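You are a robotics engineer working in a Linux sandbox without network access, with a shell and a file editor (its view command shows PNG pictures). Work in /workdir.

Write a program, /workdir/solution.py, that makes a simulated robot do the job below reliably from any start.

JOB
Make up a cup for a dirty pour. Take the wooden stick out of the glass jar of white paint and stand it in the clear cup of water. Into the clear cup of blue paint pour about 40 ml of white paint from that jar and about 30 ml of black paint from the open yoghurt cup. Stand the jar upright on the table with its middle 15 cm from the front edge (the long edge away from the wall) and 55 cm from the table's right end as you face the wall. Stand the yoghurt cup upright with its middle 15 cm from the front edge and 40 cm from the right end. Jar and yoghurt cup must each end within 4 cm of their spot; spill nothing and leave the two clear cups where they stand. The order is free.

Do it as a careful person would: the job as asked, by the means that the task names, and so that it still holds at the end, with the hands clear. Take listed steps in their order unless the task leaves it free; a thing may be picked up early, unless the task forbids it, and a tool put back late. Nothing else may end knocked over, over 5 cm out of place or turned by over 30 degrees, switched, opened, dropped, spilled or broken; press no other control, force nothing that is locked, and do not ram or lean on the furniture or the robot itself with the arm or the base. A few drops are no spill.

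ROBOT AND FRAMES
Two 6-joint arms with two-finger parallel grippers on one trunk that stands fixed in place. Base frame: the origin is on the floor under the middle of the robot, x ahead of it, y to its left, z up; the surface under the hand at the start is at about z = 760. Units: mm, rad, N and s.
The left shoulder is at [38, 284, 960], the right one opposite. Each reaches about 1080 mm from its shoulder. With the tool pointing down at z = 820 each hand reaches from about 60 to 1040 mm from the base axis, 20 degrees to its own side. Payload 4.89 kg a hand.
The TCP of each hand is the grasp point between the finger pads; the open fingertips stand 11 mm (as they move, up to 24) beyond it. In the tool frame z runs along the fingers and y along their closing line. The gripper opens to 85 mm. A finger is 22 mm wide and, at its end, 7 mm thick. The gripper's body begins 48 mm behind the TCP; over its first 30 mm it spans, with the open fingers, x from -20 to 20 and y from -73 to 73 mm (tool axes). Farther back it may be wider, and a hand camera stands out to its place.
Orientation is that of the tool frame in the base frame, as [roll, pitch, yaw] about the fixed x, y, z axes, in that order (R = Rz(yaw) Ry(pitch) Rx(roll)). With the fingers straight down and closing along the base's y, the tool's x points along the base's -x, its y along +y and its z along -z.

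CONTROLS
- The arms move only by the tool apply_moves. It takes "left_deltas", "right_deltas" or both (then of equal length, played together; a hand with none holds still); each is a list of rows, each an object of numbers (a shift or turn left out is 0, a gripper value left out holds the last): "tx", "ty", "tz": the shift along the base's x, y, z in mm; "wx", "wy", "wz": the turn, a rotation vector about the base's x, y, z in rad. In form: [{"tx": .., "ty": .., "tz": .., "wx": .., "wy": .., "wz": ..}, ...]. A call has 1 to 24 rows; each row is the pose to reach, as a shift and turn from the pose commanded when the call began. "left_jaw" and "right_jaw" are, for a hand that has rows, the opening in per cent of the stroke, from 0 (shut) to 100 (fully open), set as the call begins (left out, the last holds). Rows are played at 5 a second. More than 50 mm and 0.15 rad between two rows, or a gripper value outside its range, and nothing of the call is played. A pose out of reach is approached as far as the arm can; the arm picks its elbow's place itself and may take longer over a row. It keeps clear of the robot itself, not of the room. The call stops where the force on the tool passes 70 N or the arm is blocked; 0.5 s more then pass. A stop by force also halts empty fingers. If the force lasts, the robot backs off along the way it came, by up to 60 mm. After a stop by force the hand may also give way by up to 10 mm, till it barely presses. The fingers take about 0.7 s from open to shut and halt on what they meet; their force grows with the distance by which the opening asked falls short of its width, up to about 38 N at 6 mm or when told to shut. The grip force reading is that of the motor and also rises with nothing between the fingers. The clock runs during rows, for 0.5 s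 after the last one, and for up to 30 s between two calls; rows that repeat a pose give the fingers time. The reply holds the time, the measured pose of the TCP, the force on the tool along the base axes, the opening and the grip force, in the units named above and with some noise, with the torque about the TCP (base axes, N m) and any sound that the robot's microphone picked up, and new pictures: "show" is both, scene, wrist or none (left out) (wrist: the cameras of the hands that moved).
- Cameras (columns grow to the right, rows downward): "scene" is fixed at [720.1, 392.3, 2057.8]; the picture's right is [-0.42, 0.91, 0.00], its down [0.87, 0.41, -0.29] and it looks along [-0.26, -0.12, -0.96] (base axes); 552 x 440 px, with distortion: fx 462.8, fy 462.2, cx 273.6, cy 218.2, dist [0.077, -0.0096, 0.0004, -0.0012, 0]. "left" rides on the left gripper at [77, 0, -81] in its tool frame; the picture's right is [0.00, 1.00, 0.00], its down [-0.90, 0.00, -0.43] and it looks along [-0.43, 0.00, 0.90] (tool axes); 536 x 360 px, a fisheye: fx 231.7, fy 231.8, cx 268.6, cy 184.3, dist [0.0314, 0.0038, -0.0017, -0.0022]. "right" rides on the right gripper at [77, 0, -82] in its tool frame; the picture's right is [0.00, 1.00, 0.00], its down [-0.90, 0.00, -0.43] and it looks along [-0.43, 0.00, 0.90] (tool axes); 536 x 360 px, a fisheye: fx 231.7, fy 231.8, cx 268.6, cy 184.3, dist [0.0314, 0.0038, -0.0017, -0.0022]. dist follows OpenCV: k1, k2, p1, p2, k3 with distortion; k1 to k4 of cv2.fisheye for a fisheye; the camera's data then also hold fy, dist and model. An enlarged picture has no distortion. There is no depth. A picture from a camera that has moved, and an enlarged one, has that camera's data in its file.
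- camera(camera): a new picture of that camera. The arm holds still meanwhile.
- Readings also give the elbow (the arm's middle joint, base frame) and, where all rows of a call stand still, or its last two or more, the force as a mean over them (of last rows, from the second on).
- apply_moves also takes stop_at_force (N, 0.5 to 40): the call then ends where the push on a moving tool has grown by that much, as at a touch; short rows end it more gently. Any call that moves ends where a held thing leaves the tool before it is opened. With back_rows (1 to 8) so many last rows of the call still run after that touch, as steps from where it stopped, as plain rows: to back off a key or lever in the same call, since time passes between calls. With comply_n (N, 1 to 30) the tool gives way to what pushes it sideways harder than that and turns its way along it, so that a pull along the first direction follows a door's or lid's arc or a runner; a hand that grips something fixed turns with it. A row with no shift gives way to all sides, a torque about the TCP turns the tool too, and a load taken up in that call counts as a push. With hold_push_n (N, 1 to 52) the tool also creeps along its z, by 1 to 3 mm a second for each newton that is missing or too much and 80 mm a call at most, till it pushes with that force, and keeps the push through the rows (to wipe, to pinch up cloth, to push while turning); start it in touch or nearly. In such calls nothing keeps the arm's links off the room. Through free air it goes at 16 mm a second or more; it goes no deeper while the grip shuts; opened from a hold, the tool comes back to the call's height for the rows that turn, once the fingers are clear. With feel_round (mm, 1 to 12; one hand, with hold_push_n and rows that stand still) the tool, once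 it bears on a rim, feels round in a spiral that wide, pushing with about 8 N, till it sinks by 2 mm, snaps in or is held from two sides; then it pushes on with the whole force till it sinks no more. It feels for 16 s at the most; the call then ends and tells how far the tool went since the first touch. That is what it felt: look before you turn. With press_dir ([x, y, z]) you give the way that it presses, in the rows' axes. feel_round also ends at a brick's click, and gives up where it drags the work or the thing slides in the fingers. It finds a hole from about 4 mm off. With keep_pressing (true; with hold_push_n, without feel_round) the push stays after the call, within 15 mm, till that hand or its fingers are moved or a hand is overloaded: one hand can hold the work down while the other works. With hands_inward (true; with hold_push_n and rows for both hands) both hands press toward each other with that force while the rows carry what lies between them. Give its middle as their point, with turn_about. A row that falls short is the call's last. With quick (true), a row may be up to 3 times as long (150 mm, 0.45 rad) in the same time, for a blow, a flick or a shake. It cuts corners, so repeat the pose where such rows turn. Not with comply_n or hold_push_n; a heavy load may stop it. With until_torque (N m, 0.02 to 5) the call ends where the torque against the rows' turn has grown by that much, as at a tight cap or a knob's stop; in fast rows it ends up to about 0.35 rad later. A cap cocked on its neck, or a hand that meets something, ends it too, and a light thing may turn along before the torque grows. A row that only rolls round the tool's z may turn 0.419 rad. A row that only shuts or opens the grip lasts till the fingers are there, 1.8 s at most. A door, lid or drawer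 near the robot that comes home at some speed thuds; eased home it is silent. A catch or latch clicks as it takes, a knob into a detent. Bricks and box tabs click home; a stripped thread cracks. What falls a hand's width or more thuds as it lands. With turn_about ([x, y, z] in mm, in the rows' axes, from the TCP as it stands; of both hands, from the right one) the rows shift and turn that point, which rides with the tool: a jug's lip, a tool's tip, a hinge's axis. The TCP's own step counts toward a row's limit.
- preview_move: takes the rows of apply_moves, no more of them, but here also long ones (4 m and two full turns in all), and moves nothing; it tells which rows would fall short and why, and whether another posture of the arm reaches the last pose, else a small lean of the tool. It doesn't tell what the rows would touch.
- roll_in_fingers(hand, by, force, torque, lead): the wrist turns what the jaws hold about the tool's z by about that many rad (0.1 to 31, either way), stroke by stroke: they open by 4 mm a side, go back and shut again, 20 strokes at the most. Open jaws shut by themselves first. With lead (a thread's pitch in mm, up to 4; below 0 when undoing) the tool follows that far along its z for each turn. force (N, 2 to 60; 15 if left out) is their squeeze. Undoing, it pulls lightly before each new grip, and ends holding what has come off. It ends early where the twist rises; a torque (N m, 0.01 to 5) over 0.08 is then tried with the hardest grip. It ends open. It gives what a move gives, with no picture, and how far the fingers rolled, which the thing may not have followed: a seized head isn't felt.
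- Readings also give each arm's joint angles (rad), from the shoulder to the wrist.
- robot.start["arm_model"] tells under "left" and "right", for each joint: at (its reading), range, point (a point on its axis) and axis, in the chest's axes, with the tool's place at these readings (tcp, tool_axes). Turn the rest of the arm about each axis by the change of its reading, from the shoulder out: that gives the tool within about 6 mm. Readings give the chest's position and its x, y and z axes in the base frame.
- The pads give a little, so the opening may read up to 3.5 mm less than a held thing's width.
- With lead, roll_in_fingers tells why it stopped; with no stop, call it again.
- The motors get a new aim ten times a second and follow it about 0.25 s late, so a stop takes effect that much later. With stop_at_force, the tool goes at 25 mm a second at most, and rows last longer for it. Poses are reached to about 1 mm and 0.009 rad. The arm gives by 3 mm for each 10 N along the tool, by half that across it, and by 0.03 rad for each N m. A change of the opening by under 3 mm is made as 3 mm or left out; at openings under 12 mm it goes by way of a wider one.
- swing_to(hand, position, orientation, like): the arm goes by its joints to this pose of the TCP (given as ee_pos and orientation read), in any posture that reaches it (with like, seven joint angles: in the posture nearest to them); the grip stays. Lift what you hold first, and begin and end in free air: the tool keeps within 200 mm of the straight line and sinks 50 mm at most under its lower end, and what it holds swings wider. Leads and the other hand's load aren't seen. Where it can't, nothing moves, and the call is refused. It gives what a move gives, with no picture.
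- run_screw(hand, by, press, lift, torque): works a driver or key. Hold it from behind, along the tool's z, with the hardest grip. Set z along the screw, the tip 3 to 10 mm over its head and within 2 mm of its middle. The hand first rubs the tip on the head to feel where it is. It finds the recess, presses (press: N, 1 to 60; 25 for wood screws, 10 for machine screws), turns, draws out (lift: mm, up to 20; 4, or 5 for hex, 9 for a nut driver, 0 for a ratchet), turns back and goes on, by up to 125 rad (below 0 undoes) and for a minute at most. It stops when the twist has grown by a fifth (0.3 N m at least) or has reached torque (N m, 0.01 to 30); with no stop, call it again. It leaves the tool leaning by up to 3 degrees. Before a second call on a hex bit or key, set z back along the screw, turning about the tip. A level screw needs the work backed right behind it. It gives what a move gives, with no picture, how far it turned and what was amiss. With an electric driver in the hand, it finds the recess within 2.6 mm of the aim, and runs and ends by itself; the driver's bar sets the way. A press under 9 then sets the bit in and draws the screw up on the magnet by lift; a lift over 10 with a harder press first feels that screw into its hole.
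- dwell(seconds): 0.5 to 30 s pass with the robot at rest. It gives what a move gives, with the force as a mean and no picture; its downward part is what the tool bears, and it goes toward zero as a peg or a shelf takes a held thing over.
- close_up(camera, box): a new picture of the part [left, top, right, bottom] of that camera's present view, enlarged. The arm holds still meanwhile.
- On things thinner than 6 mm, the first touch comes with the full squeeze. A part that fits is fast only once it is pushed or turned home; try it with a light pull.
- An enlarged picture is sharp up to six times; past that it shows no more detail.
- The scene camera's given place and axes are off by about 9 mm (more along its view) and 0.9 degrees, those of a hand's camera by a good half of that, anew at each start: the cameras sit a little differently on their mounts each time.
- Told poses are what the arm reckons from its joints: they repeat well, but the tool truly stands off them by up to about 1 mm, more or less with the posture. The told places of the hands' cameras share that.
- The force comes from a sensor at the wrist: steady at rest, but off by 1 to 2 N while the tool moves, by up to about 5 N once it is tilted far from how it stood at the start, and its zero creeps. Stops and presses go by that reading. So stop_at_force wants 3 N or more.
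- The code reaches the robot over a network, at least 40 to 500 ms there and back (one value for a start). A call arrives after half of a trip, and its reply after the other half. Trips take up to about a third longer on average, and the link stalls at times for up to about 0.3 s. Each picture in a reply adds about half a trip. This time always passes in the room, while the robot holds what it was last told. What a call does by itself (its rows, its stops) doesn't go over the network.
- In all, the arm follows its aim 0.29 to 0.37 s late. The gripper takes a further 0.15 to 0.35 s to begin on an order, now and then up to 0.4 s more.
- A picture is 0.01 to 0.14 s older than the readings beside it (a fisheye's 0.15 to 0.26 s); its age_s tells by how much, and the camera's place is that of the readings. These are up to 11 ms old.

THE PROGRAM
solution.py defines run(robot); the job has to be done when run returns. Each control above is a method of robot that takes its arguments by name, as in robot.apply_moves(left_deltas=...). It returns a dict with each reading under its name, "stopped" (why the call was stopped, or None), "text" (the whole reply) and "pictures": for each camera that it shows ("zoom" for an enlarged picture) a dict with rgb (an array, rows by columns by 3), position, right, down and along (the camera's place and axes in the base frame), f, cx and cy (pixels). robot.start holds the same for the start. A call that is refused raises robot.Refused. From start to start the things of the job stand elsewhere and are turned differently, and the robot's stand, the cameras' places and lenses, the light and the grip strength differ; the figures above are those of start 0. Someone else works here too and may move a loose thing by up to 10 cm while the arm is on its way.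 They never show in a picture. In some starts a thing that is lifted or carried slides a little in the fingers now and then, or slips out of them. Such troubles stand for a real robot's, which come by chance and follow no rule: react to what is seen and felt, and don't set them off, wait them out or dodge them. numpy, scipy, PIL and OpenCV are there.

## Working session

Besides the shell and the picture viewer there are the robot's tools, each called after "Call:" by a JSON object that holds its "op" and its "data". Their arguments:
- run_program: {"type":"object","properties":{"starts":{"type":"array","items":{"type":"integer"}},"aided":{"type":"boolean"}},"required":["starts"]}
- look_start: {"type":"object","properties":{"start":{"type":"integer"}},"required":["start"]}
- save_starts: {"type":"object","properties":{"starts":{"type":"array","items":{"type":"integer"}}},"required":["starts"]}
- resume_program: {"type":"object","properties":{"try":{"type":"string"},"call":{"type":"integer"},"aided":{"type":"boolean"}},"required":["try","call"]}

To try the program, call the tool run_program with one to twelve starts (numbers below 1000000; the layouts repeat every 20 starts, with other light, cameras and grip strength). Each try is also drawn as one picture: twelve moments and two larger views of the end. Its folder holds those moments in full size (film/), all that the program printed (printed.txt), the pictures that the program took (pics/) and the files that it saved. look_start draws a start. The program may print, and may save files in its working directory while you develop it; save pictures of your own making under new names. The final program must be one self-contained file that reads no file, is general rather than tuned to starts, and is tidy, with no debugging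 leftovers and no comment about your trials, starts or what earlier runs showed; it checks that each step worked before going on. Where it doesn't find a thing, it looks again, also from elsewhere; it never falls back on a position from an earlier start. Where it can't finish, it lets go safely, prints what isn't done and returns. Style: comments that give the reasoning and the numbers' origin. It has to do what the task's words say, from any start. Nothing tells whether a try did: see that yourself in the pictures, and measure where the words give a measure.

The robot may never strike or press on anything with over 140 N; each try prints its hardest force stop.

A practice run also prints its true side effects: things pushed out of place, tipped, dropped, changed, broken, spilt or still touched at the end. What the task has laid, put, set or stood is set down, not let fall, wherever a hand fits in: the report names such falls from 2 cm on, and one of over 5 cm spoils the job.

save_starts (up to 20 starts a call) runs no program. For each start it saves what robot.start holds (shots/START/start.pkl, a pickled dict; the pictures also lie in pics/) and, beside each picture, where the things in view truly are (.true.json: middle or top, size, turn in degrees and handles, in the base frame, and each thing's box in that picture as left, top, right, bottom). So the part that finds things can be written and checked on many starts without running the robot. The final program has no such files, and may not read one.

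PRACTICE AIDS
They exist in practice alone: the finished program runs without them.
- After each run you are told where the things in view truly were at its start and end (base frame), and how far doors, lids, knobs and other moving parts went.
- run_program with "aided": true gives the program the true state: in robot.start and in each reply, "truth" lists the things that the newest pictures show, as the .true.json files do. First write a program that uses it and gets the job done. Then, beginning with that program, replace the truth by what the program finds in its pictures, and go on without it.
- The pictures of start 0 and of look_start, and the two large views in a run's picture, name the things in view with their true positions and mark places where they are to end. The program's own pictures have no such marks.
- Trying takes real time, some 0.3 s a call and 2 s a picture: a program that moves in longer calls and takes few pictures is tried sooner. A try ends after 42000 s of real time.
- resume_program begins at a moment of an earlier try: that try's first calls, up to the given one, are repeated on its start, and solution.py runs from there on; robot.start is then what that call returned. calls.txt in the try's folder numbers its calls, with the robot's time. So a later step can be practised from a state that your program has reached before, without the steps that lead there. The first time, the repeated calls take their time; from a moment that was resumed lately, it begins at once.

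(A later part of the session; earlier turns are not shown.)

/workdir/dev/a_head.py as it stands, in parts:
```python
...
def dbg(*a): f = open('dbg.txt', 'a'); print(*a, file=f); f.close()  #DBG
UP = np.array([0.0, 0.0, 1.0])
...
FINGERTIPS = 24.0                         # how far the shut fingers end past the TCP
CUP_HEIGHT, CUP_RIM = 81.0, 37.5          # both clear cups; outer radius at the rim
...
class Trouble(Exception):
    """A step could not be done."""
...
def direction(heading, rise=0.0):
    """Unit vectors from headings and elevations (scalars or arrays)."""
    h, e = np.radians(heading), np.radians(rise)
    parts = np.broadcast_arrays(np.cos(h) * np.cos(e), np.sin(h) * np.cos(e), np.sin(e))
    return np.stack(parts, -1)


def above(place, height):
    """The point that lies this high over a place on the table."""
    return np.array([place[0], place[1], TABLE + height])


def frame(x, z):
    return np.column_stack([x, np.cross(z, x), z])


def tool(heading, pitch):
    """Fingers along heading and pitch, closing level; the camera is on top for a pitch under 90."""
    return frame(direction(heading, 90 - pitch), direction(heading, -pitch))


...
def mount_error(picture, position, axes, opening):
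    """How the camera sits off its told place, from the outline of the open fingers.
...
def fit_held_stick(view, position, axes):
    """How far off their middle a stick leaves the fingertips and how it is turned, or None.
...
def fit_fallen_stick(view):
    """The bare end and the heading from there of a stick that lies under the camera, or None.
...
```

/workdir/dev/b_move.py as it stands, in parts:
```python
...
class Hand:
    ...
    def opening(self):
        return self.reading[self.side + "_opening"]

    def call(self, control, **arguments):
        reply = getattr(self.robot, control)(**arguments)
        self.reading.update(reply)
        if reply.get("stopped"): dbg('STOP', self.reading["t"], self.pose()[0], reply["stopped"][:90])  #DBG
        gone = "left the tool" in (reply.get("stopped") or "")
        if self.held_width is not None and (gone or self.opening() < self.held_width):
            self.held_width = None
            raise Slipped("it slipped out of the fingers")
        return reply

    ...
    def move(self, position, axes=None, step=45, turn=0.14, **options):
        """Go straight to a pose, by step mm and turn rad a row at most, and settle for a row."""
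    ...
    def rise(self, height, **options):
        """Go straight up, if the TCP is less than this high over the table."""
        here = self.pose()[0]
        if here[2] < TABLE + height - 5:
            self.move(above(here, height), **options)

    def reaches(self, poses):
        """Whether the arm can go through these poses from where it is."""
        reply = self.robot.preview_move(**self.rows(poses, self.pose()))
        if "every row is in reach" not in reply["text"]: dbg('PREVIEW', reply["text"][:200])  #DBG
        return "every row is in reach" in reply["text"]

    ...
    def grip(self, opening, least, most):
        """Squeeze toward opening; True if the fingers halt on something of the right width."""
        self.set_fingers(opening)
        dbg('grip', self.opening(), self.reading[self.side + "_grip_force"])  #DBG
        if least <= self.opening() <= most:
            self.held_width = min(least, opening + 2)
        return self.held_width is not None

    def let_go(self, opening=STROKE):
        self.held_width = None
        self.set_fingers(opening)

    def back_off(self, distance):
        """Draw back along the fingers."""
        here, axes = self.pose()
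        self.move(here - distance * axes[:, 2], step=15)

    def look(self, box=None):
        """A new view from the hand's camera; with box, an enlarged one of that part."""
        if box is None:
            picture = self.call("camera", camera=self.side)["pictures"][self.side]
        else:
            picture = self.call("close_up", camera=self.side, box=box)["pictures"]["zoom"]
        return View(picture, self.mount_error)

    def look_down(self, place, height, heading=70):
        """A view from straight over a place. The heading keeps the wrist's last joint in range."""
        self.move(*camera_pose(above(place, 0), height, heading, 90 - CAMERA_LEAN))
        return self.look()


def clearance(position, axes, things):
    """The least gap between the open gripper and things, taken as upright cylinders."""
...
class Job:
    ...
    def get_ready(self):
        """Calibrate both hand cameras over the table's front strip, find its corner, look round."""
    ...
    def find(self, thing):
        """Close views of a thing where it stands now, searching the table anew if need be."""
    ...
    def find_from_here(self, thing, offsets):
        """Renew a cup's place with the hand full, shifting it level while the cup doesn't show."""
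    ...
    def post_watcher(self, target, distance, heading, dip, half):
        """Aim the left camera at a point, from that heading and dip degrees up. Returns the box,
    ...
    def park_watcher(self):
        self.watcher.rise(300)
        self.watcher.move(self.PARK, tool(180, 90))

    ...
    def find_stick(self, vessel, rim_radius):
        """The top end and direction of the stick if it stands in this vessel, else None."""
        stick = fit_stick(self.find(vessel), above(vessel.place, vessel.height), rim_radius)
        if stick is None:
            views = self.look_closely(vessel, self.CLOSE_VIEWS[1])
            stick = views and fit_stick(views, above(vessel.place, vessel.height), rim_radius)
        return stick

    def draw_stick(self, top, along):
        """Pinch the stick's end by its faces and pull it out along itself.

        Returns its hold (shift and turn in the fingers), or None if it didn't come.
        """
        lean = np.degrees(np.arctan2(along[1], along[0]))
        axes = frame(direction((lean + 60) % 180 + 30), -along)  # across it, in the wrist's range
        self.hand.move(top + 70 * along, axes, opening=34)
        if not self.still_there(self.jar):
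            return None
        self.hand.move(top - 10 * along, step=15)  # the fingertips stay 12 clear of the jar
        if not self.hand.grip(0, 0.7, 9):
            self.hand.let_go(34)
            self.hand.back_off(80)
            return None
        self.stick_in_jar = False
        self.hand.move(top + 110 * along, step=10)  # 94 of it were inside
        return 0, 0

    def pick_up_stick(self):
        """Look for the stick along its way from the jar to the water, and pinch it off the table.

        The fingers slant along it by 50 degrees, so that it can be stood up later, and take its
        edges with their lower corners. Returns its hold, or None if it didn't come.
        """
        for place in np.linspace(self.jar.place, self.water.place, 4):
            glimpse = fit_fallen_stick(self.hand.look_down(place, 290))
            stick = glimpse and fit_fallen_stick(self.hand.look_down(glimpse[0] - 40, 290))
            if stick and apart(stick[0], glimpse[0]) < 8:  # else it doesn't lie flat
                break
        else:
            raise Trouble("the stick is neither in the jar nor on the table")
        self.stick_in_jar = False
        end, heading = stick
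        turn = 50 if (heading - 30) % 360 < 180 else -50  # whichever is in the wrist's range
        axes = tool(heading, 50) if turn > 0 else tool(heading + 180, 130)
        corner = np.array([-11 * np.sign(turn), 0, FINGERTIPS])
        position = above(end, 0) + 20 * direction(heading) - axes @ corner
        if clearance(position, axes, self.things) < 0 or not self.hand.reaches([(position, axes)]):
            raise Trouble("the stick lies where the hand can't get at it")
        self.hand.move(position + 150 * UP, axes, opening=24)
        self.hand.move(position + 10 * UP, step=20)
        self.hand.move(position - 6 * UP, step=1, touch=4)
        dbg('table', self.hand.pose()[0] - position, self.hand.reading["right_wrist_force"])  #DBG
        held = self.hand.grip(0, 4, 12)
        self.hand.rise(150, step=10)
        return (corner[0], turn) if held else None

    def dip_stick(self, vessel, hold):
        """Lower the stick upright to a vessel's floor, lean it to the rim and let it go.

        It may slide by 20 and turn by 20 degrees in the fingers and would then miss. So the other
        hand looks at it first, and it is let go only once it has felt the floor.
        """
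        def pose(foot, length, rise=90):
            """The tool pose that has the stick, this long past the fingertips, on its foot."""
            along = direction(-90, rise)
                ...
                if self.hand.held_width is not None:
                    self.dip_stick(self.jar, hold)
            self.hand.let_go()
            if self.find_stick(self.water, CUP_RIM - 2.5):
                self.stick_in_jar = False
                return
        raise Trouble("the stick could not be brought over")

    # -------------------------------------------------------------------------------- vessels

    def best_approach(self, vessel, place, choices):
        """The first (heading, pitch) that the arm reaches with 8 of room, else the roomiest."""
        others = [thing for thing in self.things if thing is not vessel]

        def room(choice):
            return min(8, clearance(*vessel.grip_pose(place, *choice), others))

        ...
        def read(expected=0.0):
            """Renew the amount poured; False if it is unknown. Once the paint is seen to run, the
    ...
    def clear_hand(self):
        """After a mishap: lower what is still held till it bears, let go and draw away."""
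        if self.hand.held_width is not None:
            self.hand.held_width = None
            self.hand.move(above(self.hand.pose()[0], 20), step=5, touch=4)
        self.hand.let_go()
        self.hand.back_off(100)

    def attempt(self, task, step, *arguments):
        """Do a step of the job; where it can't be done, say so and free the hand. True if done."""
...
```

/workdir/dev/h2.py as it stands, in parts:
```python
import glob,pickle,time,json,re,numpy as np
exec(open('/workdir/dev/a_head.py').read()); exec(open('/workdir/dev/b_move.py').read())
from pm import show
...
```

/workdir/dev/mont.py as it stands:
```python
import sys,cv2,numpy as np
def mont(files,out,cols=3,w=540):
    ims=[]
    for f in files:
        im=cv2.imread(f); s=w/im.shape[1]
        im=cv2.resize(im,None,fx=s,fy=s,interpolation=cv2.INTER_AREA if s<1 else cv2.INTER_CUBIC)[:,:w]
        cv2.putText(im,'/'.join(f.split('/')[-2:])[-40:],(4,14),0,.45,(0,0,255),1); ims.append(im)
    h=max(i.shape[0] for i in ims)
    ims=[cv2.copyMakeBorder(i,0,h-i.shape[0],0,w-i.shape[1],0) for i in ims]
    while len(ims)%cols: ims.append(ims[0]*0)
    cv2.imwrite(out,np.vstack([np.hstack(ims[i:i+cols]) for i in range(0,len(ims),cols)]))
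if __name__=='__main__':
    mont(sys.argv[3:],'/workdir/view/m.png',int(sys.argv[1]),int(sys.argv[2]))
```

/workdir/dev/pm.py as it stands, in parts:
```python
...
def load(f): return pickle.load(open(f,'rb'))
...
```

```bash
cd /workdir; python3 - <<'E'
p='dev/b_move.py'; s=open(p).read()
def rep(a,b):
    global s
    assert s.count(a)==1,(a,s.count(a))
    s=s.replace(a,b)
rep("slant along it by 50 degrees","slant along it by 45 degrees")
rep("turn = 50 if (heading - 30) % 360 < 180 else -50","turn = 45 if (heading - 30) % 360 < 180 else -45")
rep("tool(heading, 50) if turn > 0 else tool(heading + 180, 130)","tool(heading, 45) if turn > 0 else tool(heading + 180, 135)")
rep("20 * direction(heading) - axes @ corner","8 * direction(heading) - axes @ corner")
rep('''        if clearance(position, axes, self.things) < 0 or not self.hand.reaches([(position, axes)]):
''','''        room = clearance(position, axes, self.things) + 10  # the gripper is narrower when near shut
        if room < 0 or not self.hand.reaches([(position, axes)]):
''')
open(p,'w').write(s)
E
cat > dev/stick_only.py <<'E'

def run(robot):
    np.set_printoptions(precision=1, suppress=True, linewidth=160)
    job = Job(robot)
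    job.get_ready()
    print(job.attempt("stick", job.stand_stick), job.stick_in_jar)
E
cat dev/a_head.py dev/b_move.py dev/stick_only.py > solution.py
```

```text
(no output)
```

Call:
{"op": "resume_program", "data": {"try": "019_start56", "call": 37}}

```text
start 56: the program ran to its end; ended at 300 s after 165 calls; force stops 0; side effects: none; picture: runs/023_start56/film.png
truly, at the start (base frame, mm): stir stick middle [841.0, 130.0, 824.0], turned -99.0 degrees; mixing cup middle [588.0, 245.0, 801.0], turned -161.0 degrees; paint jar middle [843.0, 139.0, 802.0], turned -90.0 degrees; cup of blue middle [712.0, -192.0, 801.0], turned 90.0 degrees; table front strip top [515.0, 350.0, 760.0], turned -90.0 degrees; yoghurt cup middle [972.0, 102.0, 788.0], turned -90.0 degrees; small riser cup middle [776.0, 305.0, 780.0], turned -90.0 degrees; kitchen scale tare button middle [844.0, -365.0, 779.0], slid to -0.0 (shut 0.0, open 2.0)
truly, at the end (base frame, mm): stir stick middle [646.0, 202.0, 761.0], turned -146.0 degrees; mixing cup middle [583.0, 244.0, 801.0], turned -163.0 degrees; paint jar middle [843.0, 140.0, 802.0], turned -90.0 degrees; cup of blue middle [712.0, -192.0, 801.0], turned 90.0 degrees; table front strip top [515.0, 350.0, 760.0], turned -90.0 degrees; yoghurt cup middle [972.0, 102.0, 788.0], turned -90.0 degrees; small riser cup middle [776.0, 305.0, 780.0], turned -90.0 degrees; pulling string middle [809.0, 80.0, 761.0]; small riser cup middle [779.0, 453.0, 780.0], turned -90.0 degrees; flower painting middle [881.0, 377.0, 805.0], turned -91.0 degrees
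truly, parts that move: kitchen scale tare button slides from 0 (shut) to 2 (open) mm: -0 at the start, -0 to -0 on the way, -0 at the end
The stick: the stick lies where the hand can't get at it.
The stick: the stick lies where the hand can't get at it.
The stick: the stick lies where the hand can't get at it.
The stick: the stick lies where the hand can't get at it.
The stick: the stick lies where the hand can't get at it.
Not done: stick (the stick could not be brought over).
False False
```

```bash
cd /workdir; tail -n +11 runs/023_start56/dbg.txt | head -50 | cut -c1-200
```

```text
fallen stick [839.7 100.7] 241.82766728639044 0.48
fallen stick [816.5  91.9] 125.8812198452516 0.44
fallen stick [591.7 165.8] 34.004683738415785 0.75
fallen stick [591.4 165.1] 33.84961233527912 0.85
PREVIEW right hand would fall short: row 1 (row 1: joint 6 at its end (1 is at the shoulder); short by 36.0 mm and 0.157 rad; another posture of the arm reaches the last pose)
close cup of water [584.2 245.2] 0.95
stick [-34.1   2.5 191.8  47.6  58.6] 0.19
close cup of water [584.7 245. ] 0.85
stick [ -2.8 -28.8 293.2  44.6  64.7] 0.21
close cup of water [584.3 245.1] 0.95
close jar [843.3 141.5] 0.91
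stick [ 1.2 25.9 68.9 42.6 66.5] 0.4
close jar [843.4 141.7] 0.87
stick [ -6.3 -27.6 236.1  72.1  40.1] 0.34
fallen stick [837.6  96.9] 242.1046178660821 0.46
fallen stick [814.3  94.4] 125.38854861310398 0.46
fallen stick [591.8 165.8] 33.969816348841405 0.76
fallen stick [591.3 165.1] 33.84605574619957 0.83
PREVIEW right hand would fall short: row 1 (row 1: joint 6 at its end (1 is at the shoulder); short by 37.0 mm and 0.157 rad; another posture of the arm reaches the last pose)
close cup of water [584.3 245.2] 0.95
stick [-30.8   4.2 194.6  47.9  61.5] 0.19
close cup of water [584.6 245.4] 0.83
stick [  0.5 -31.1 289.   45.9  61.5] 0.21
close cup of water [584.2 245.1] 0.95
close jar [843.4 141.7] 0.93
stick [-0.  22.9 66.4 47.9 69.8] 0.4
close jar [843.5 141.9] 0.86
stick [ 18.6 -11.7 353.2  43.   61.9] 0.33
fallen stick [825.6  73.3] 62.17667850842845 0.43
fallen stick [816.1  92.5] 126.0391746709721 0.45
fallen stick [591.8 165.7] 33.99040576687796 0.76
fallen stick [591.  164.7] 33.788921978077454 0.85
PREVIEW right hand would fall short: row 1 (row 1: joint 6 at its end (1 is at the shoulder); short by 36.0 mm and 0.157 rad; another posture of the arm reaches the last pose)
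close cup of water [584.3 245.1] 0.95
stick [-31.7   6.8 199.2  48.7  61.7] 0.19
close cup of water [584.4 244.9] 0.85
stick [ -2.3 -29.9 293.2  44.8  63.5] 0.21
close cup of water [584.2 244.9] 0.95
close jar [843.3 141.6] 0.92
stick [18.1 14.9 64.1 59.9 62. ] 0.27
close jar [843.4 141.8] 0.85
stick [ 20.  -13.  354.9  45.5  61. ] 0.34
fallen stick [825.4  73.7] 62.567354835082845 0.42
fallen stick [819.7  88.4] 127.05888866380377 0.44
fallen stick [591.3 165.4] 33.882400608757166 0.74
fallen stick [591.3 165. ] 34.00819164529433 0.84
PREVIEW right hand would fall short: row 1 (row 1: joint 6 at its end (1 is at the shoulder); short by 36.0 mm and 0.157 rad; another posture of the arm reaches the last pose)
close cup of water [584.4 245.2] 0.95
stick [-30.6   4.1 195.3  48.   62. ] 0.19
close cup of water [584.4 245.1] 0.85
```

```bash
cd /workdir; python3 - <<'E'
p='dev/b_move.py'; s=open(p).read()
def rep(a,b):
    global s
    assert s.count(a)==1,(a,s.count(a))
    s=s.replace(a,b)
rep("(lean + 60) % 180 + 30","(lean + 25) % 180 + 65")
rep("45 if (heading - 30) % 360 < 180 else -45  # whichever is in the wrist's range","45 if 90 < heading % 360 < 270 else -45  # the roll that is well in the wrist's range")
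rep('''        room = clearance(position, axes, self.things) + 10''','''        self.hand.move(above(end, 200), tool(180, 90))
        room = clearance(position, axes, self.things) + 10''')
open(p,'w').write(s)
E
cat dev/a_head.py dev/b_move.py dev/stick_only.py > solution.py
```

```text
(no output)
```

Call:
{"op": "resume_program", "data": {"try": "019_start56", "call": 37}}

```text
start 56: the program ran to its end; ended at 278 s after 114 calls; force stops 0; side effects: none; picture: runs/024_start56/film.png
truly, at the start (base frame, mm): stir stick middle [841.0, 130.0, 824.0], turned -99.0 degrees; mixing cup middle [588.0, 245.0, 801.0], turned -161.0 degrees; paint jar middle [843.0, 139.0, 802.0], turned -90.0 degrees; cup of blue middle [712.0, -192.0, 801.0], turned 90.0 degrees; table front strip top [515.0, 350.0, 760.0], turned -90.0 degrees; yoghurt cup middle [972.0, 102.0, 788.0], turned -90.0 degrees; small riser cup middle [776.0, 305.0, 780.0], turned -90.0 degrees; kitchen scale tare button middle [844.0, -365.0, 779.0], slid to -0.0 (shut 0.0, open 2.0)
truly, at the end (base frame, mm): stir stick middle [606.0, 264.0, 842.0], turned 166.0 degrees; mixing cup middle [589.0, 245.0, 801.0], turned -164.0 degrees; paint jar middle [843.0, 140.0, 802.0], turned -90.0 degrees; cup of blue middle [712.0, -192.0, 801.0], turned 90.0 degrees; table front strip top [515.0, 350.0, 760.0], turned -90.0 degrees; yoghurt cup middle [972.0, 102.0, 788.0], turned -90.0 degrees; small riser cup middle [776.0, 305.0, 780.0], turned -90.0 degrees; pulling string middle [809.0, 80.0, 761.0]; flower painting middle [881.0, 377.0, 805.0], turned -91.0 degrees; round drip tray middle [875.0, 381.0, 770.0], turned -90.0 degrees
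truly, parts that move: kitchen scale tare button slides from 0 (shut) to 2 (open) mm: -0 at the start, -0 to -0 on the way, -0 at the end
The stick: the floor of the cup of water was not felt.
Not done: stick (the jar was not found).
False False
```

```bash
cd /workdir; tail -n +11 runs/024_start56/dbg.txt | head -40 | cut -c1-200
```

```text
fallen stick [828.1  78.5] 128.55255546114822 0.42
fallen stick [814.2  93.9] 125.117684065264 0.45
fallen stick [591.6 165.3] 33.970522473853734 0.75
fallen stick [590.9 165.3] 33.965502853016716 0.85
STOP 144.9 [589.5 164.9 785. ] stopped in row 14 (right hand): the force on the tool changed by as much as was asked; the
table [-0.5  0.3  0.3] [1.7, 2.2, -0.4]
grip 7.8 32.3
held stick [  7.1 -43. ] [0.3199999928474426, 0.550000011920929]
here cup of water [-2.7 -0.3] 0.88
held stick [  6.8 -42.8] [0.3199999928474426, 0.5600000023841858]
here cup of water [-0.2  0. ] 0.87
held stick [  7.7 -42.9] [0.3100000023841858, 0.5400000214576721]
here cup of water [-0. -0.] 0.87
held stick [  6.7 -45.6] [0.2800000011920929, 0.5699999928474426]
here cup of water [0.  0.1] 0.88
held stick [-16. -48.] [0.0, 0.0]
here jar [-79.3  35.7] 0.13
here jar [-78.   37.2] 0.13
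here jar [-79.4 -37. ] 0.14
here jar [-129.2   40.4] 0.13
here jar [-106.9   50.4] 0.13
STOP 272.5 [566.7 259.3 877.1] stopped in row 21 (right hand): the held thing left the tool; the commanded pose is now th
```

```bash
cd /workdir; python3 dev/mont.py 5 380 runs/024_start56/pics/*zoom.png $(ls runs/024_start56/pics/*_right.png | tail -9 | head -5)
```

```text
(no output)
```

View /workdir/view/m.png

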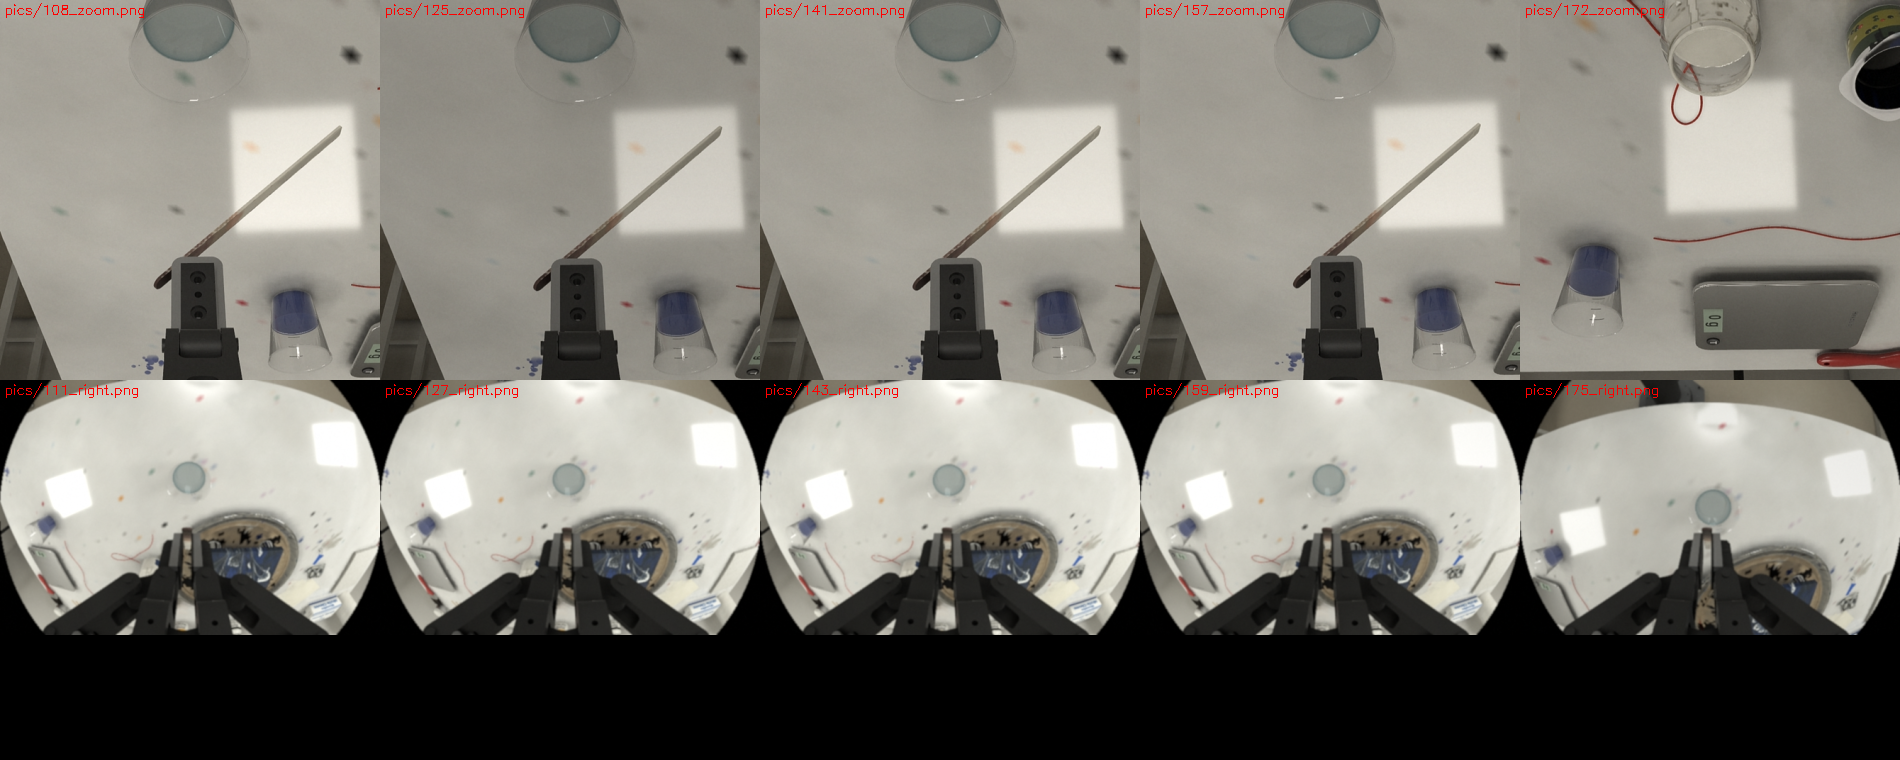

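```bash
cd /workdir; grep -n "" runs/024_start56/calls.txt | sed -n '88,112p' | cut -d: -f2 | paste - - - -; python3 - <<'E'
import pickle,glob
s=pickle.load(open(glob.glob('/workdir/shots/*/start.pkl')[0],'rb'))
m=s['arm_model']['right']
print(m if not isinstance(m,dict) else {k:(v if k!='joints' else [(j['at'],j['range']) for j in v]) for k,v in m.items()})
E
```

```text
88 171.2 s apply_moves	89 173.3 s apply_moves	90 175.2 s apply_moves	91 176.3 s apply_moves
92 178.0 s apply_moves	93 181.5 s apply_moves	94 182.9 s apply_moves	95 183.1 s camera
96 183.5 s close_up	97 187.5 s apply_moves	98 187.8 s camera	99 189.3 s apply_moves
100 190.4 s apply_moves	101 192.8 s apply_moves	102 195.0 s apply_moves	103 197.1 s apply_moves
104 199.0 s apply_moves	105 200.1 s apply_moves	106 201.8 s apply_moves	107 205.3 s apply_moves
108 206.6 s apply_moves	109 206.9 s camera	110 207.3 s close_up	111 211.3 s apply_moves
112 211.6 s camera			
{'at': [0.1693, -0.00175, 0.0, 1.57464, 1.57307, 1.57062, 0.17017], 'range': [[-2.96706, 2.96706], [-1.65806, 1.95477], [0.0, 0.0], [0.03491, 2.86234], [-1.15192, 4.76475], [-2.96706, 2.96706], [-3.05433, 3.05433]], 'point': [[60.0, -420.0, 0.0], [36.8, -284.0, 0.0], [36.8, -284.0, 0.0], [58.1, -413.2, 425.0], [444.5, -347.2, 424.1], [423.1, -222.0, 424.1], [521.7, -205.2, 324.1]], 'axis': [[0.0, 0.0, 1.0], [-0.1684, 0.9857, 0.0], [0.0, 0.0, 0.0], [-0.1684, 0.9857, 0.0], [0.1684, -0.9857, 0.0], [-0.9857, -0.1684, 0.0], [0.0, 0.0001, -1.0]], 'slides': [False, False, False, False, False, False, False], 'tcp': [521.7, -205.1, 182.1], 'tool_axes': [[-1.0, 0.001, 0.0], [0.001, 1.0, 0.0001], [0.0, 0.0001, -1.0]]}
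```

```bash
cd /workdir; cat dev/a_head.py dev/b_move.py > solution.py; cat >> solution.py <<'E'

def run(robot):
    np.set_printoptions(precision=2, suppress=True, linewidth=160)
    job = Job(robot); h = job.hand
    print(h.pose(), h.reading["right_joint angles"])
    hold = (11, -45)
    def pose(foot, length, rise=90):
        along = direction(-90, rise)
        turn = Rotation.from_euler("y", -hold[1], degrees=True).as_matrix()
        axes = frame(direction(180), -along) @ turn
        return foot + length * along - axes @ (hold[0], 0, FINGERTIPS), axes
    P = pose(above(h.pose()[0], 3), 230); print(P)
    h.move(*P, step=25, turn=0.1)
    print(h.reading["text"])
E
```

```text
(no output)
```

Call:
{"op": "resume_program", "data": {"try": "024_start56", "call": 98}}

```text
start 56: the program ran to its end; ended at 189 s after 1 calls; force stops 0; side effects: stir stick is still touched; picture: runs/025_start56/film.png
truly, at the start (base frame, mm): stir stick middle [841.0, 130.0, 824.0], turned -99.0 degrees; mixing cup middle [588.0, 245.0, 801.0], turned -161.0 degrees; paint jar middle [843.0, 139.0, 802.0], turned -90.0 degrees; cup of blue middle [712.0, -192.0, 801.0], turned 90.0 degrees; table front strip top [515.0, 350.0, 760.0], turned -90.0 degrees; yoghurt cup middle [972.0, 102.0, 788.0], turned -90.0 degrees; small riser cup middle [776.0, 305.0, 780.0], turned -90.0 degrees; kitchen scale tare button middle [844.0, -365.0, 779.0], slid to -0.0 (shut 0.0, open 2.0)
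truly, at the end (base frame, mm): stir stick middle [606.0, 243.0, 947.0], turned 179.0 degrees; mixing cup middle [583.0, 244.0, 801.0], turned -163.0 degrees; paint jar middle [843.0, 140.0, 802.0], turned -90.0 degrees; cup of blue middle [712.0, -192.0, 801.0], turned 90.0 degrees; table front strip top [515.0, 350.0, 760.0], turned -90.0 degrees; yoghurt cup middle [972.0, 102.0, 788.0], turned -90.0 degrees; small riser cup middle [776.0, 305.0, 780.0], turned -90.0 degrees; small riser cup middle [779.0, 453.0, 780.0], turned -90.0 degrees; pulling string middle [809.0, 80.0, 761.0]; flower painting middle [881.0, 377.0, 805.0], turned -91.0 degrees; round drip tray middle [875.0, 381.0, 770.0], turned -90.0 degrees
truly, parts that move: kitchen scale tare button slides from 0 (shut) to 2 (open) mm: -0 at the start, -0 to -0 on the way, -0 at the end
(array([ 581. ,  244.6, 1020. ]), array([[-1.  , -0.  , -0.  ],
       [-0.  ,  1.  ,  0.01],
       [ 0.  ,  0.01, -1.  ]])) [0.745, 0.942, 0.0, 0.494, 1.442, 1.567, 0.744]
(array([ 605.75,  244.6 , 1002.19]), array([[-0.71,  0.  , -0.71],
       [ 0.  ,  1.  ,  0.  ],
       [ 0.71,  0.  , -0.71]]))
t: 189.2
left_ee_pos: [380.3, 559.7, 1119.1]
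left_orientation: [3.138, -0.004, 3.14]
left_wrist_force: [0.4, 0.2, -0.2]
left_torque: [-0.04, 0.09, 0.02]
left_opening: 85.1
left_grip_force: 0.1
left_joint angles: [-0.801, -0.408, 0.0, 1.951, 1.543, 1.576, -0.803]
left_elbow: [-52.0, 294.1, 1349.9]
right_ee_pos: [584.9, 243.6, 1015.4]
right_orientation: [3.136, -0.145, -3.14]
right_wrist_force: [-0.3, 0.4, -0.4]
right_torque: [-0.06, -0.04, 0.01]
right_opening: 7.8
right_grip_force: 32.9
right_joint angles: [0.714, 1.159, 0.0, 0.059, 1.112, 1.473, 0.707]
right_elbow: [350.0, -159.9, 1129.9]
right hand out of reach, approached as far as the arm can: row 2 (row 2: joint 3 at its end (1 is at the shoulder); short by 3.0 mm and 0.052 rad)
right joints allow a turn about the tool's z of: [2.269, -3.665]
chest position: [-0.1, -0.1, 960.0]
chest axes: [[1.0, 0.0, -0.0001], [0.0, 1.0, 0.0], [0.0001, 0.0, 1.0]]
```

```bash
cd /workdir; python3 - <<'E'
p='dev/b_move.py'; s=open(p).read()
def rep(a,b):
    global s
    assert s.count(a)==1,(a,s.count(a))
    s=s.replace(a,b)
i=s.index('    def dip_stick('); j=s.index('    # -------------------------------------------------------------------------------- vessels')
s=s[:i]+'''    def stick_pose(self, hold, length, rise=90, back=0):
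        """The tool pose that has the stick, if it were this long past the fingertips, standing on
        the water cup's floor (3 thick). It rises at that angle from so far behind the middle."""
        shift, turn = hold
        across = 180 if turn > -5 else 90  # so that the hand leans toward its shoulder, in reach
        along = direction(across + 90, rise)
        unturn = Rotation.from_euler("y", -turn, degrees=True).as_matrix()
        axes = frame(direction(across), -along) @ unturn
        foot = above(self.water.place, 3) - back * direction(across + 90)
        return foot + length * along - axes @ (shift, 0, FINGERTIPS), axes

    def dip_stick(self, hold):
        """Lower the stick to the water cup's floor, lean it to the rim and let it go.

        It may slide by 20 and turn by 20 degrees in the fingers, and would then miss the cup. So
        the other hand looks at it first, and it is let go only once it has felt the floor.
        """
        over_cup = 235, 75, 28  # its tip over the cup's middle and at least 25 over the rim
        for _ in range(4):
            self.hand.move(*self.stick_pose((0, 0), *over_cup), step=25, turn=0.12)
            position, axes = self.hand.pose()
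            box = self.post_watcher(position + 70 * axes[:, 2], 300, 90, 40, 70)
            hold = fit_held_stick(self.watcher.look(box), position, axes) or hold
            self.park_watcher()
            if self.find_from_here(self.water, ((0, 0), (-50, 0), (0, -60), (50, 0), (0, 60))) > 15:
                continue
            over, inside = self.stick_pose(hold, *over_cup), self.stick_pose(hold, 142)
            if not self.hand.reaches([over, inside]):
                raise Trouble("the cup of water is out of reach")
            self.hand.move(*over, step=25, turn=0.1)
            self.hand.move(*inside, step=15)
            if self.hand.move(*self.stick_pose(hold, 92), step=2, touch=3):  # 106 to 128 are free
                break
            self.hand.move(*over, step=15)
        else:
            raise Trouble("the water cup's floor was not felt")
        length = self.hand.pose()[0][2] - self.stick_pose(hold, 0)[0][2]
        dbg('stick length', length)  #DBG
        self.hand.move(*self.stick_pose(hold, length + 5), step=8)
        # It comes to rest at 55 degrees; at 65 it is still clear of the rim and has little way left.
        self.hand.move(*self.stick_pose(hold, length + 2, 65, 14), step=8, turn=0.06)
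        self.hand.let_go(30)
        self.hand.back_off(70)

    def stand_stick(self):
        """Bring the stick over to the water, from wherever it is, till it is seen standing there."""
        for _ in range(5):
            self.find(self.water)
            stick = self.find_stick(self.jar, 24)
            self.stick_in_jar = self.stick_in_jar or stick is not None
            try:
                hold = self.draw_stick(*stick) if stick else self.pick_up_stick()
                if hold:
                    self.dip_stick(hold)
            except Trouble as trouble:
                print(f"The stick: {trouble}.")
                self.clear_hand()
            self.hand.let_go()
            if self.find_stick(self.water, CUP_RIM - 2.5):
                self.stick_in_jar = False
                return
        raise Trouble("the stick could not be brought over")

'''+s[j:]
rep('''        gone = "left the tool"''','''        if "out of reach" in reply["text"]: dbg('SHORT', self.side, self.reading["t"], self.pose()[0], reply["text"].split("out of reach")[1][:150].split("\\n")[0])  #DBG
        gone = "left the tool"''')
open(p,'w').write(s)
E
cat dev/a_head.py dev/b_move.py dev/stick_only.py > solution.py; python3 -m py_compile solution.py
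```

```text
(no output)
```

Call:
{"op": "resume_program", "data": {"try": "019_start56", "call": 37}}

```text
start 56: the program ran to its end; ended at 414 s after 194 calls; force stops 0; side effects: none; picture: runs/026_start56/film.png
truly, at the start (base frame, mm): stir stick middle [841.0, 130.0, 824.0], turned -99.0 degrees; mixing cup middle [588.0, 245.0, 801.0], turned -161.0 degrees; paint jar middle [843.0, 139.0, 802.0], turned -90.0 degrees; cup of blue middle [712.0, -192.0, 801.0], turned 90.0 degrees; table front strip top [515.0, 350.0, 760.0], turned -90.0 degrees; yoghurt cup middle [972.0, 102.0, 788.0], turned -90.0 degrees; small riser cup middle [776.0, 305.0, 780.0], turned -90.0 degrees; kitchen scale tare button middle [844.0, -365.0, 779.0], slid to -0.0 (shut 0.0, open 2.0)
truly, at the end (base frame, mm): stir stick middle [639.0, 160.0, 761.0], turned 172.0 degrees; mixing cup middle [583.0, 244.0, 801.0], turned -163.0 degrees; paint jar middle [843.0, 140.0, 802.0], turned -90.0 degrees; cup of blue middle [712.0, -192.0, 801.0], turned 90.0 degrees; table front strip top [515.0, 350.0, 760.0], turned -90.0 degrees; yoghurt cup middle [972.0, 102.0, 788.0], turned -90.0 degrees; small riser cup middle [776.0, 305.0, 780.0], turned -90.0 degrees; pulling string middle [809.0, 80.0, 761.0]; small riser cup middle [779.0, 453.0, 780.0], turned -90.0 degrees; flower painting middle [881.0, 377.0, 805.0], turned -91.0 degrees
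truly, parts that move: kitchen scale tare button slides from 0 (shut) to 2 (open) mm: -0 at the start, -0 to -0 on the way, -0 at the end
The stick: it slipped out of the fingers.
The stick: the right arm was stopped: stopped in row 4 (right hand): the held thing left the tool; the commanded pose is now the measured one.
The stick: it slipped out of the fingers.
The stick: the stick lies where the hand can't get at it.
The stick: the stick lies where the hand can't get at it.
Not done: stick (the stick could not be brought over).
False False
```

```bash
cd /workdir; tail -n +11 runs/026_start56/dbg.txt | head -40 | cut -c1-200
```

```text
fallen stick [839.8 100.5] 242.0987511981306 0.49
fallen stick [817.8  90.6] 126.53645877628288 0.46
fallen stick [591.7 165.5] 34.10584665473243 0.72
fallen stick [591.2 165.4] 34.12694290737211 0.85
STOP 148.2 [590.2 164.5 784.8] stopped in row 15 (right hand): the force on the tool changed by as much as was asked; the
table [-0.1 -0.2  0.1] [1.8, 2.5, -0.2]
grip 7.8 33.0
STOP 154.6 [590.3 164.7 910. ] stopped in row 14 (right hand): the held thing left the tool; the commanded pose is now th
close cup of water [584.1 245.2] 0.95
stick [-32.1   4.5 196.1  48.3  60.2] 0.19
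close cup of water [584.2 245.1] 0.86
stick [  8.6 -31.2 253.7  67.7  37.2] 0.18
close cup of water [584.3 245.2] 0.94
close jar [843.2 141.5] 0.87
stick [18.9 17.  64.9 62.4 61.2] 0.27
close jar [843.  141.9] 0.95
stick [ -3.6 -22.5 235.   75.1  55.2] 0.32
fallen stick [832.   88.3] 245.4297183242644 0.45
fallen stick [815.1  94. ] 125.6152907936706 0.43
fallen stick [559.3 143.8] 34.05678714826526 0.74
fallen stick [558.2 143.3] 34.11705551831542 0.84
STOP 219.1 [557.1 142.6 785.1] stopped in row 16 (right hand): the force on the tool changed by as much as was asked; the
table [-0.2 -0.   0.4] [0.9, 2.9, 0.7]
STOP 220.8 [557.  142.6 786.2] stopped in row 4 (right hand): the held thing left the tool; the commanded pose is now the
close cup of water [584.3 245. ] 0.95
stick [ 13.9 -25.3 275.2  47.9  57.6] 0.19
close cup of water [584.1 245. ] 0.85
stick [  8.7 -32.7 267.1  63.1  33.5] 0.18
close cup of water [584.2 245.1] 0.94
close jar [843.2 141.7] 0.99
stick [ 2.3 23.3 68.7 50.6 69.8] 0.39
close jar [843.2 141.7] 0.95
stick [ 17.8 -13.2 355.1  43.2  62.2] 0.32
fallen stick [840.  100.9] 241.77281949598677 0.5
fallen stick [812.8  96.2] 125.17324427307254 0.42
fallen stick [567.6 134. ] 43.53779451255297 0.76
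fallen stick [567.2 133.7] 43.63695566146005 0.85
STOP 282.4 [567.  132.9 784.9] stopped in row 13 (right hand): the force on the tool changed by as much as was asked; the
table [0.6 0.1 0.2] [1.5, 2.5, 0.4]
grip 7.0 33.1
```

```bash
cd /workdir; awk '$2>205 && $2<222' runs/026_start56/calls.txt | paste -s; cat dev/a_head.py dev/b_move.py > solution.py; cat >> solution.py <<'E'

def run(robot):
    np.set_printoptions(precision=1, suppress=True, linewidth=160)
    job = Job(robot); h = job.hand
    h.mount_error = mount_error(h.look_down((480, -260), 400, heading=180).picture, *h.pose(), h.opening())[0]
    job.water.place = np.array([584., 245.]); end = np.array([558., 143.])
    for pitch, deeper, ask in [(90, 0, 0), (90, .7, 0), (45, 1.2, 0), (45, 1.2, 4), (60, 1.2, 4), (90, .7, 4)] * 2:
        h.let_go(); h.rise(200)
        stick = fit_fallen_stick(h.look_down(end - 40, 290))
        if not stick: print('lost'); return
        end, heading = stick
        turn = pitch if 90 < heading % 360 < 270 else -pitch
        axes = tool(heading, pitch) if turn > 0 else tool(heading + 180, 180 - pitch)
        corner = np.array([-11 * np.sign(turn), 0, FINGERTIPS])
        position = above(end, 0) + (8 if pitch < 90 else 20) * direction(heading) - axes @ corner
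        h.move(above(end, 200), tool(180, 90))
        room = clearance(position, axes, job.things) + 10
        if room < 0: print('no room', pitch, room); continue
        try:
            h.move(position + 120 * UP, axes, opening=24)
            h.move(position + 8 * UP, step=20)
            h.move(position - 6 * UP, step=1, touch=4)
            z = h.pose()[0] - position
            if deeper: h.move(h.pose()[0] - deeper * UP)
            f = h.reading["right_wrist_force"]
            held = h.grip(ask, 4, 12); o = h.opening(); f2 = h.reading["right_wrist_force"]
            p = h.pose()[0]
            h.move(p + 120 * UP, step=10)
            h.move(p + 120 * UP + (0, -60, 0), step=25)
            o2 = h.opening()
            h.move(p + (0, -12, 3), step=15)
            print('OK' if held else 'empty', pitch, deeper, ask, z, f, f2, o, o2)
        except Trouble as t:
            print('FAIL', pitch, deeper, ask, z, f, h.pose()[0] - position, str(t)[:40])
        h.let_go(24); h.rise(120)
E
```

```text
109 208.9 s apply_moves	110 209.2 s preview_move	111 211.7 s apply_moves	112 215.2 s apply_moves	113 219.1 s apply_moves	114 220.8 s apply_moves
```

Call:
{"op": "resume_program", "data": {"try": "026_start56", "call": 109}}

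```text
start 56: the program ran to its end; ended at 379 s after 77 calls; force stops 0; side effects: none; picture: runs/027_start56/film.png
truly, at the start (base frame, mm): stir stick middle [841.0, 130.0, 824.0], turned -99.0 degrees; mixing cup middle [588.0, 245.0, 801.0], turned -161.0 degrees; paint jar middle [843.0, 139.0, 802.0], turned -90.0 degrees; cup of blue middle [712.0, -192.0, 801.0], turned 90.0 degrees; table front strip top [515.0, 350.0, 760.0], turned -90.0 degrees; yoghurt cup middle [972.0, 102.0, 788.0], turned -90.0 degrees; small riser cup middle [776.0, 305.0, 780.0], turned -90.0 degrees; kitchen scale tare button middle [844.0, -365.0, 779.0], slid to -0.0 (shut 0.0, open 2.0)
truly, at the end (base frame, mm): stir stick middle [645.0, 221.0, 761.0], turned -142.0 degrees; mixing cup middle [583.0, 244.0, 801.0], turned -164.0 degrees; paint jar middle [843.0, 140.0, 802.0], turned -90.0 degrees; cup of blue middle [712.0, -192.0, 801.0], turned 90.0 degrees; table front strip top [515.0, 350.0, 760.0], turned -90.0 degrees; yoghurt cup middle [972.0, 102.0, 788.0], turned -90.0 degrees; pulling string middle [809.0, 80.0, 761.0]; small riser cup middle [776.0, 305.0, 780.0], turned -90.0 degrees; small riser cup middle [779.0, 453.0, 780.0], turned -90.0 degrees; flower painting middle [881.0, 377.0, 805.0], turned -91.0 degrees
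truly, parts that move: kitchen scale tare button slides from 0 (shut) to 2 (open) mm: -0 at the start, -0 to -0 on the way, -0 at the end
no room 90 -8.328800506675112
no room 90 -8.67246426801411
FAIL 45 1.2 0 [ 0.1 -0.1  0.2] [1.9, 2.3, 2.3] [-0.2 -0.  34.2] it slipped out of the fingers
FAIL 45 1.2 4 [ 0.1 -0.   0.4] [0.3, 1.6, 0.8] [ 0.2 -0.4 57.5] it slipped out of the fingers
FAIL 60 1.2 4 [-0.6 -0.   0.2] [0.5, 2.1, 1.7] [-0.3  0.2 95.6] it slipped out of the fingers
no room 90 -16.203447250288768
no room 90 -15.624847371513024
no room 90 -15.805934708717054
no room 45 -8.239552687714479
no room 45 -8.158857542151964
no room 60 -14.097312720868416
no room 90 -15.947313572637555
```

```bash
cd /workdir; python3 - <<'E'
s=open('solution.py').read()
s=s.replace("[(90, 0, 0), (90, .7, 0), (45, 1.2, 0), (45, 1.2, 4), (60, 1.2, 4), (90, .7, 4)] * 2","[(90, 0, 0), (90, .7, 0), (90, 0, 4), (90, .7, 4)] * 2")
s=s.replace("position = above(end, 0) + (8 if pitch < 90 else 20) * direction(heading) - axes @ corner","position = above(end, 0) + 7 * direction(heading) - axes @ (0, 0, 24)")
s=s.replace("h.move(p + (0, -12, 3), step=15)","h.move(p + (0, -12, 1), step=15)")
open('solution.py','w').write(s)
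E
```

```text
(no output)
```

Call:
{"op": "resume_program", "data": {"try": "026_start56", "call": 109}}

```text
start 56: the program crashed; ended at 226 s after 8 calls; force stops 1, the hardest at 70 N; side effects: none; picture: runs/028_start56/film.png
truly, at the start (base frame, mm): stir stick middle [841.0, 130.0, 824.0], turned -99.0 degrees; mixing cup middle [588.0, 245.0, 801.0], turned -161.0 degrees; paint jar middle [843.0, 139.0, 802.0], turned -90.0 degrees; cup of blue middle [712.0, -192.0, 801.0], turned 90.0 degrees; table front strip top [515.0, 350.0, 760.0], turned -90.0 degrees; yoghurt cup middle [972.0, 102.0, 788.0], turned -90.0 degrees; small riser cup middle [776.0, 305.0, 780.0], turned -90.0 degrees; kitchen scale tare button middle [844.0, -365.0, 779.0], slid to -0.0 (shut 0.0, open 2.0)
truly, at the end (base frame, mm): stir stick middle [644.0, 200.0, 761.0], turned -147.0 degrees; mixing cup middle [583.0, 244.0, 801.0], turned -163.0 degrees; paint jar middle [843.0, 140.0, 802.0], turned -90.0 degrees; cup of blue middle [712.0, -192.0, 801.0], turned 90.0 degrees; table front strip top [515.0, 350.0, 760.0], turned -90.0 degrees; yoghurt cup middle [972.0, 102.0, 788.0], turned -90.0 degrees; small riser cup middle [776.0, 305.0, 780.0], turned -90.0 degrees; pulling string middle [809.0, 80.0, 761.0]; small riser cup middle [779.0, 453.0, 780.0], turned -90.0 degrees; flower painting middle [881.0, 377.0, 805.0], turned -91.0 degrees; round drip tray middle [875.0, 381.0, 770.0], turned -90.0 degrees; twine end middle [1009.0, 131.0, 765.0]; twine spool middle [1033.0, 148.0, 807.0], turned -90.0 degrees
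truly, parts that move: kitchen scale tare button slides from 0 (shut) to 2 (open) mm: -0 at the start, -0 to -0 on the way, -0 at the end
Traceback (most recent call last):
  File "solution.py", line 1218, in run
    h.move(position + 8 * UP, step=20)
    ~~~~~~^^^^^^^^^^^^^^^^^^^^^^^^^^^^
  File "solution.py", line 583, in move
    return self.follow(poses, **options)
           ~~~~~~~~~~~^^^^^^^^^^^^^^^^^^
  File "solution.py", line 570, in follow
    raise Trouble(f"the {self.side} arm was stopped: {stopped}")
<run_path>.Trouble: the right arm was stopped: stopped in row 7 (right hand): the force on the tool passed its limit at 70 N (the readings are from after the stop); the commanded pose is now the measured one

During handling of the above exception, another exception occurred:

Traceback (most recent call last):
  File "solution.py", line 1231, in run
    print('FAIL', pitch, deeper, ask, z, f, h.pose()[0] - position, str(t)[:40])
                                      ^
UnboundLocalError: cannot access local variable 'z' where it is not associated with a value
```

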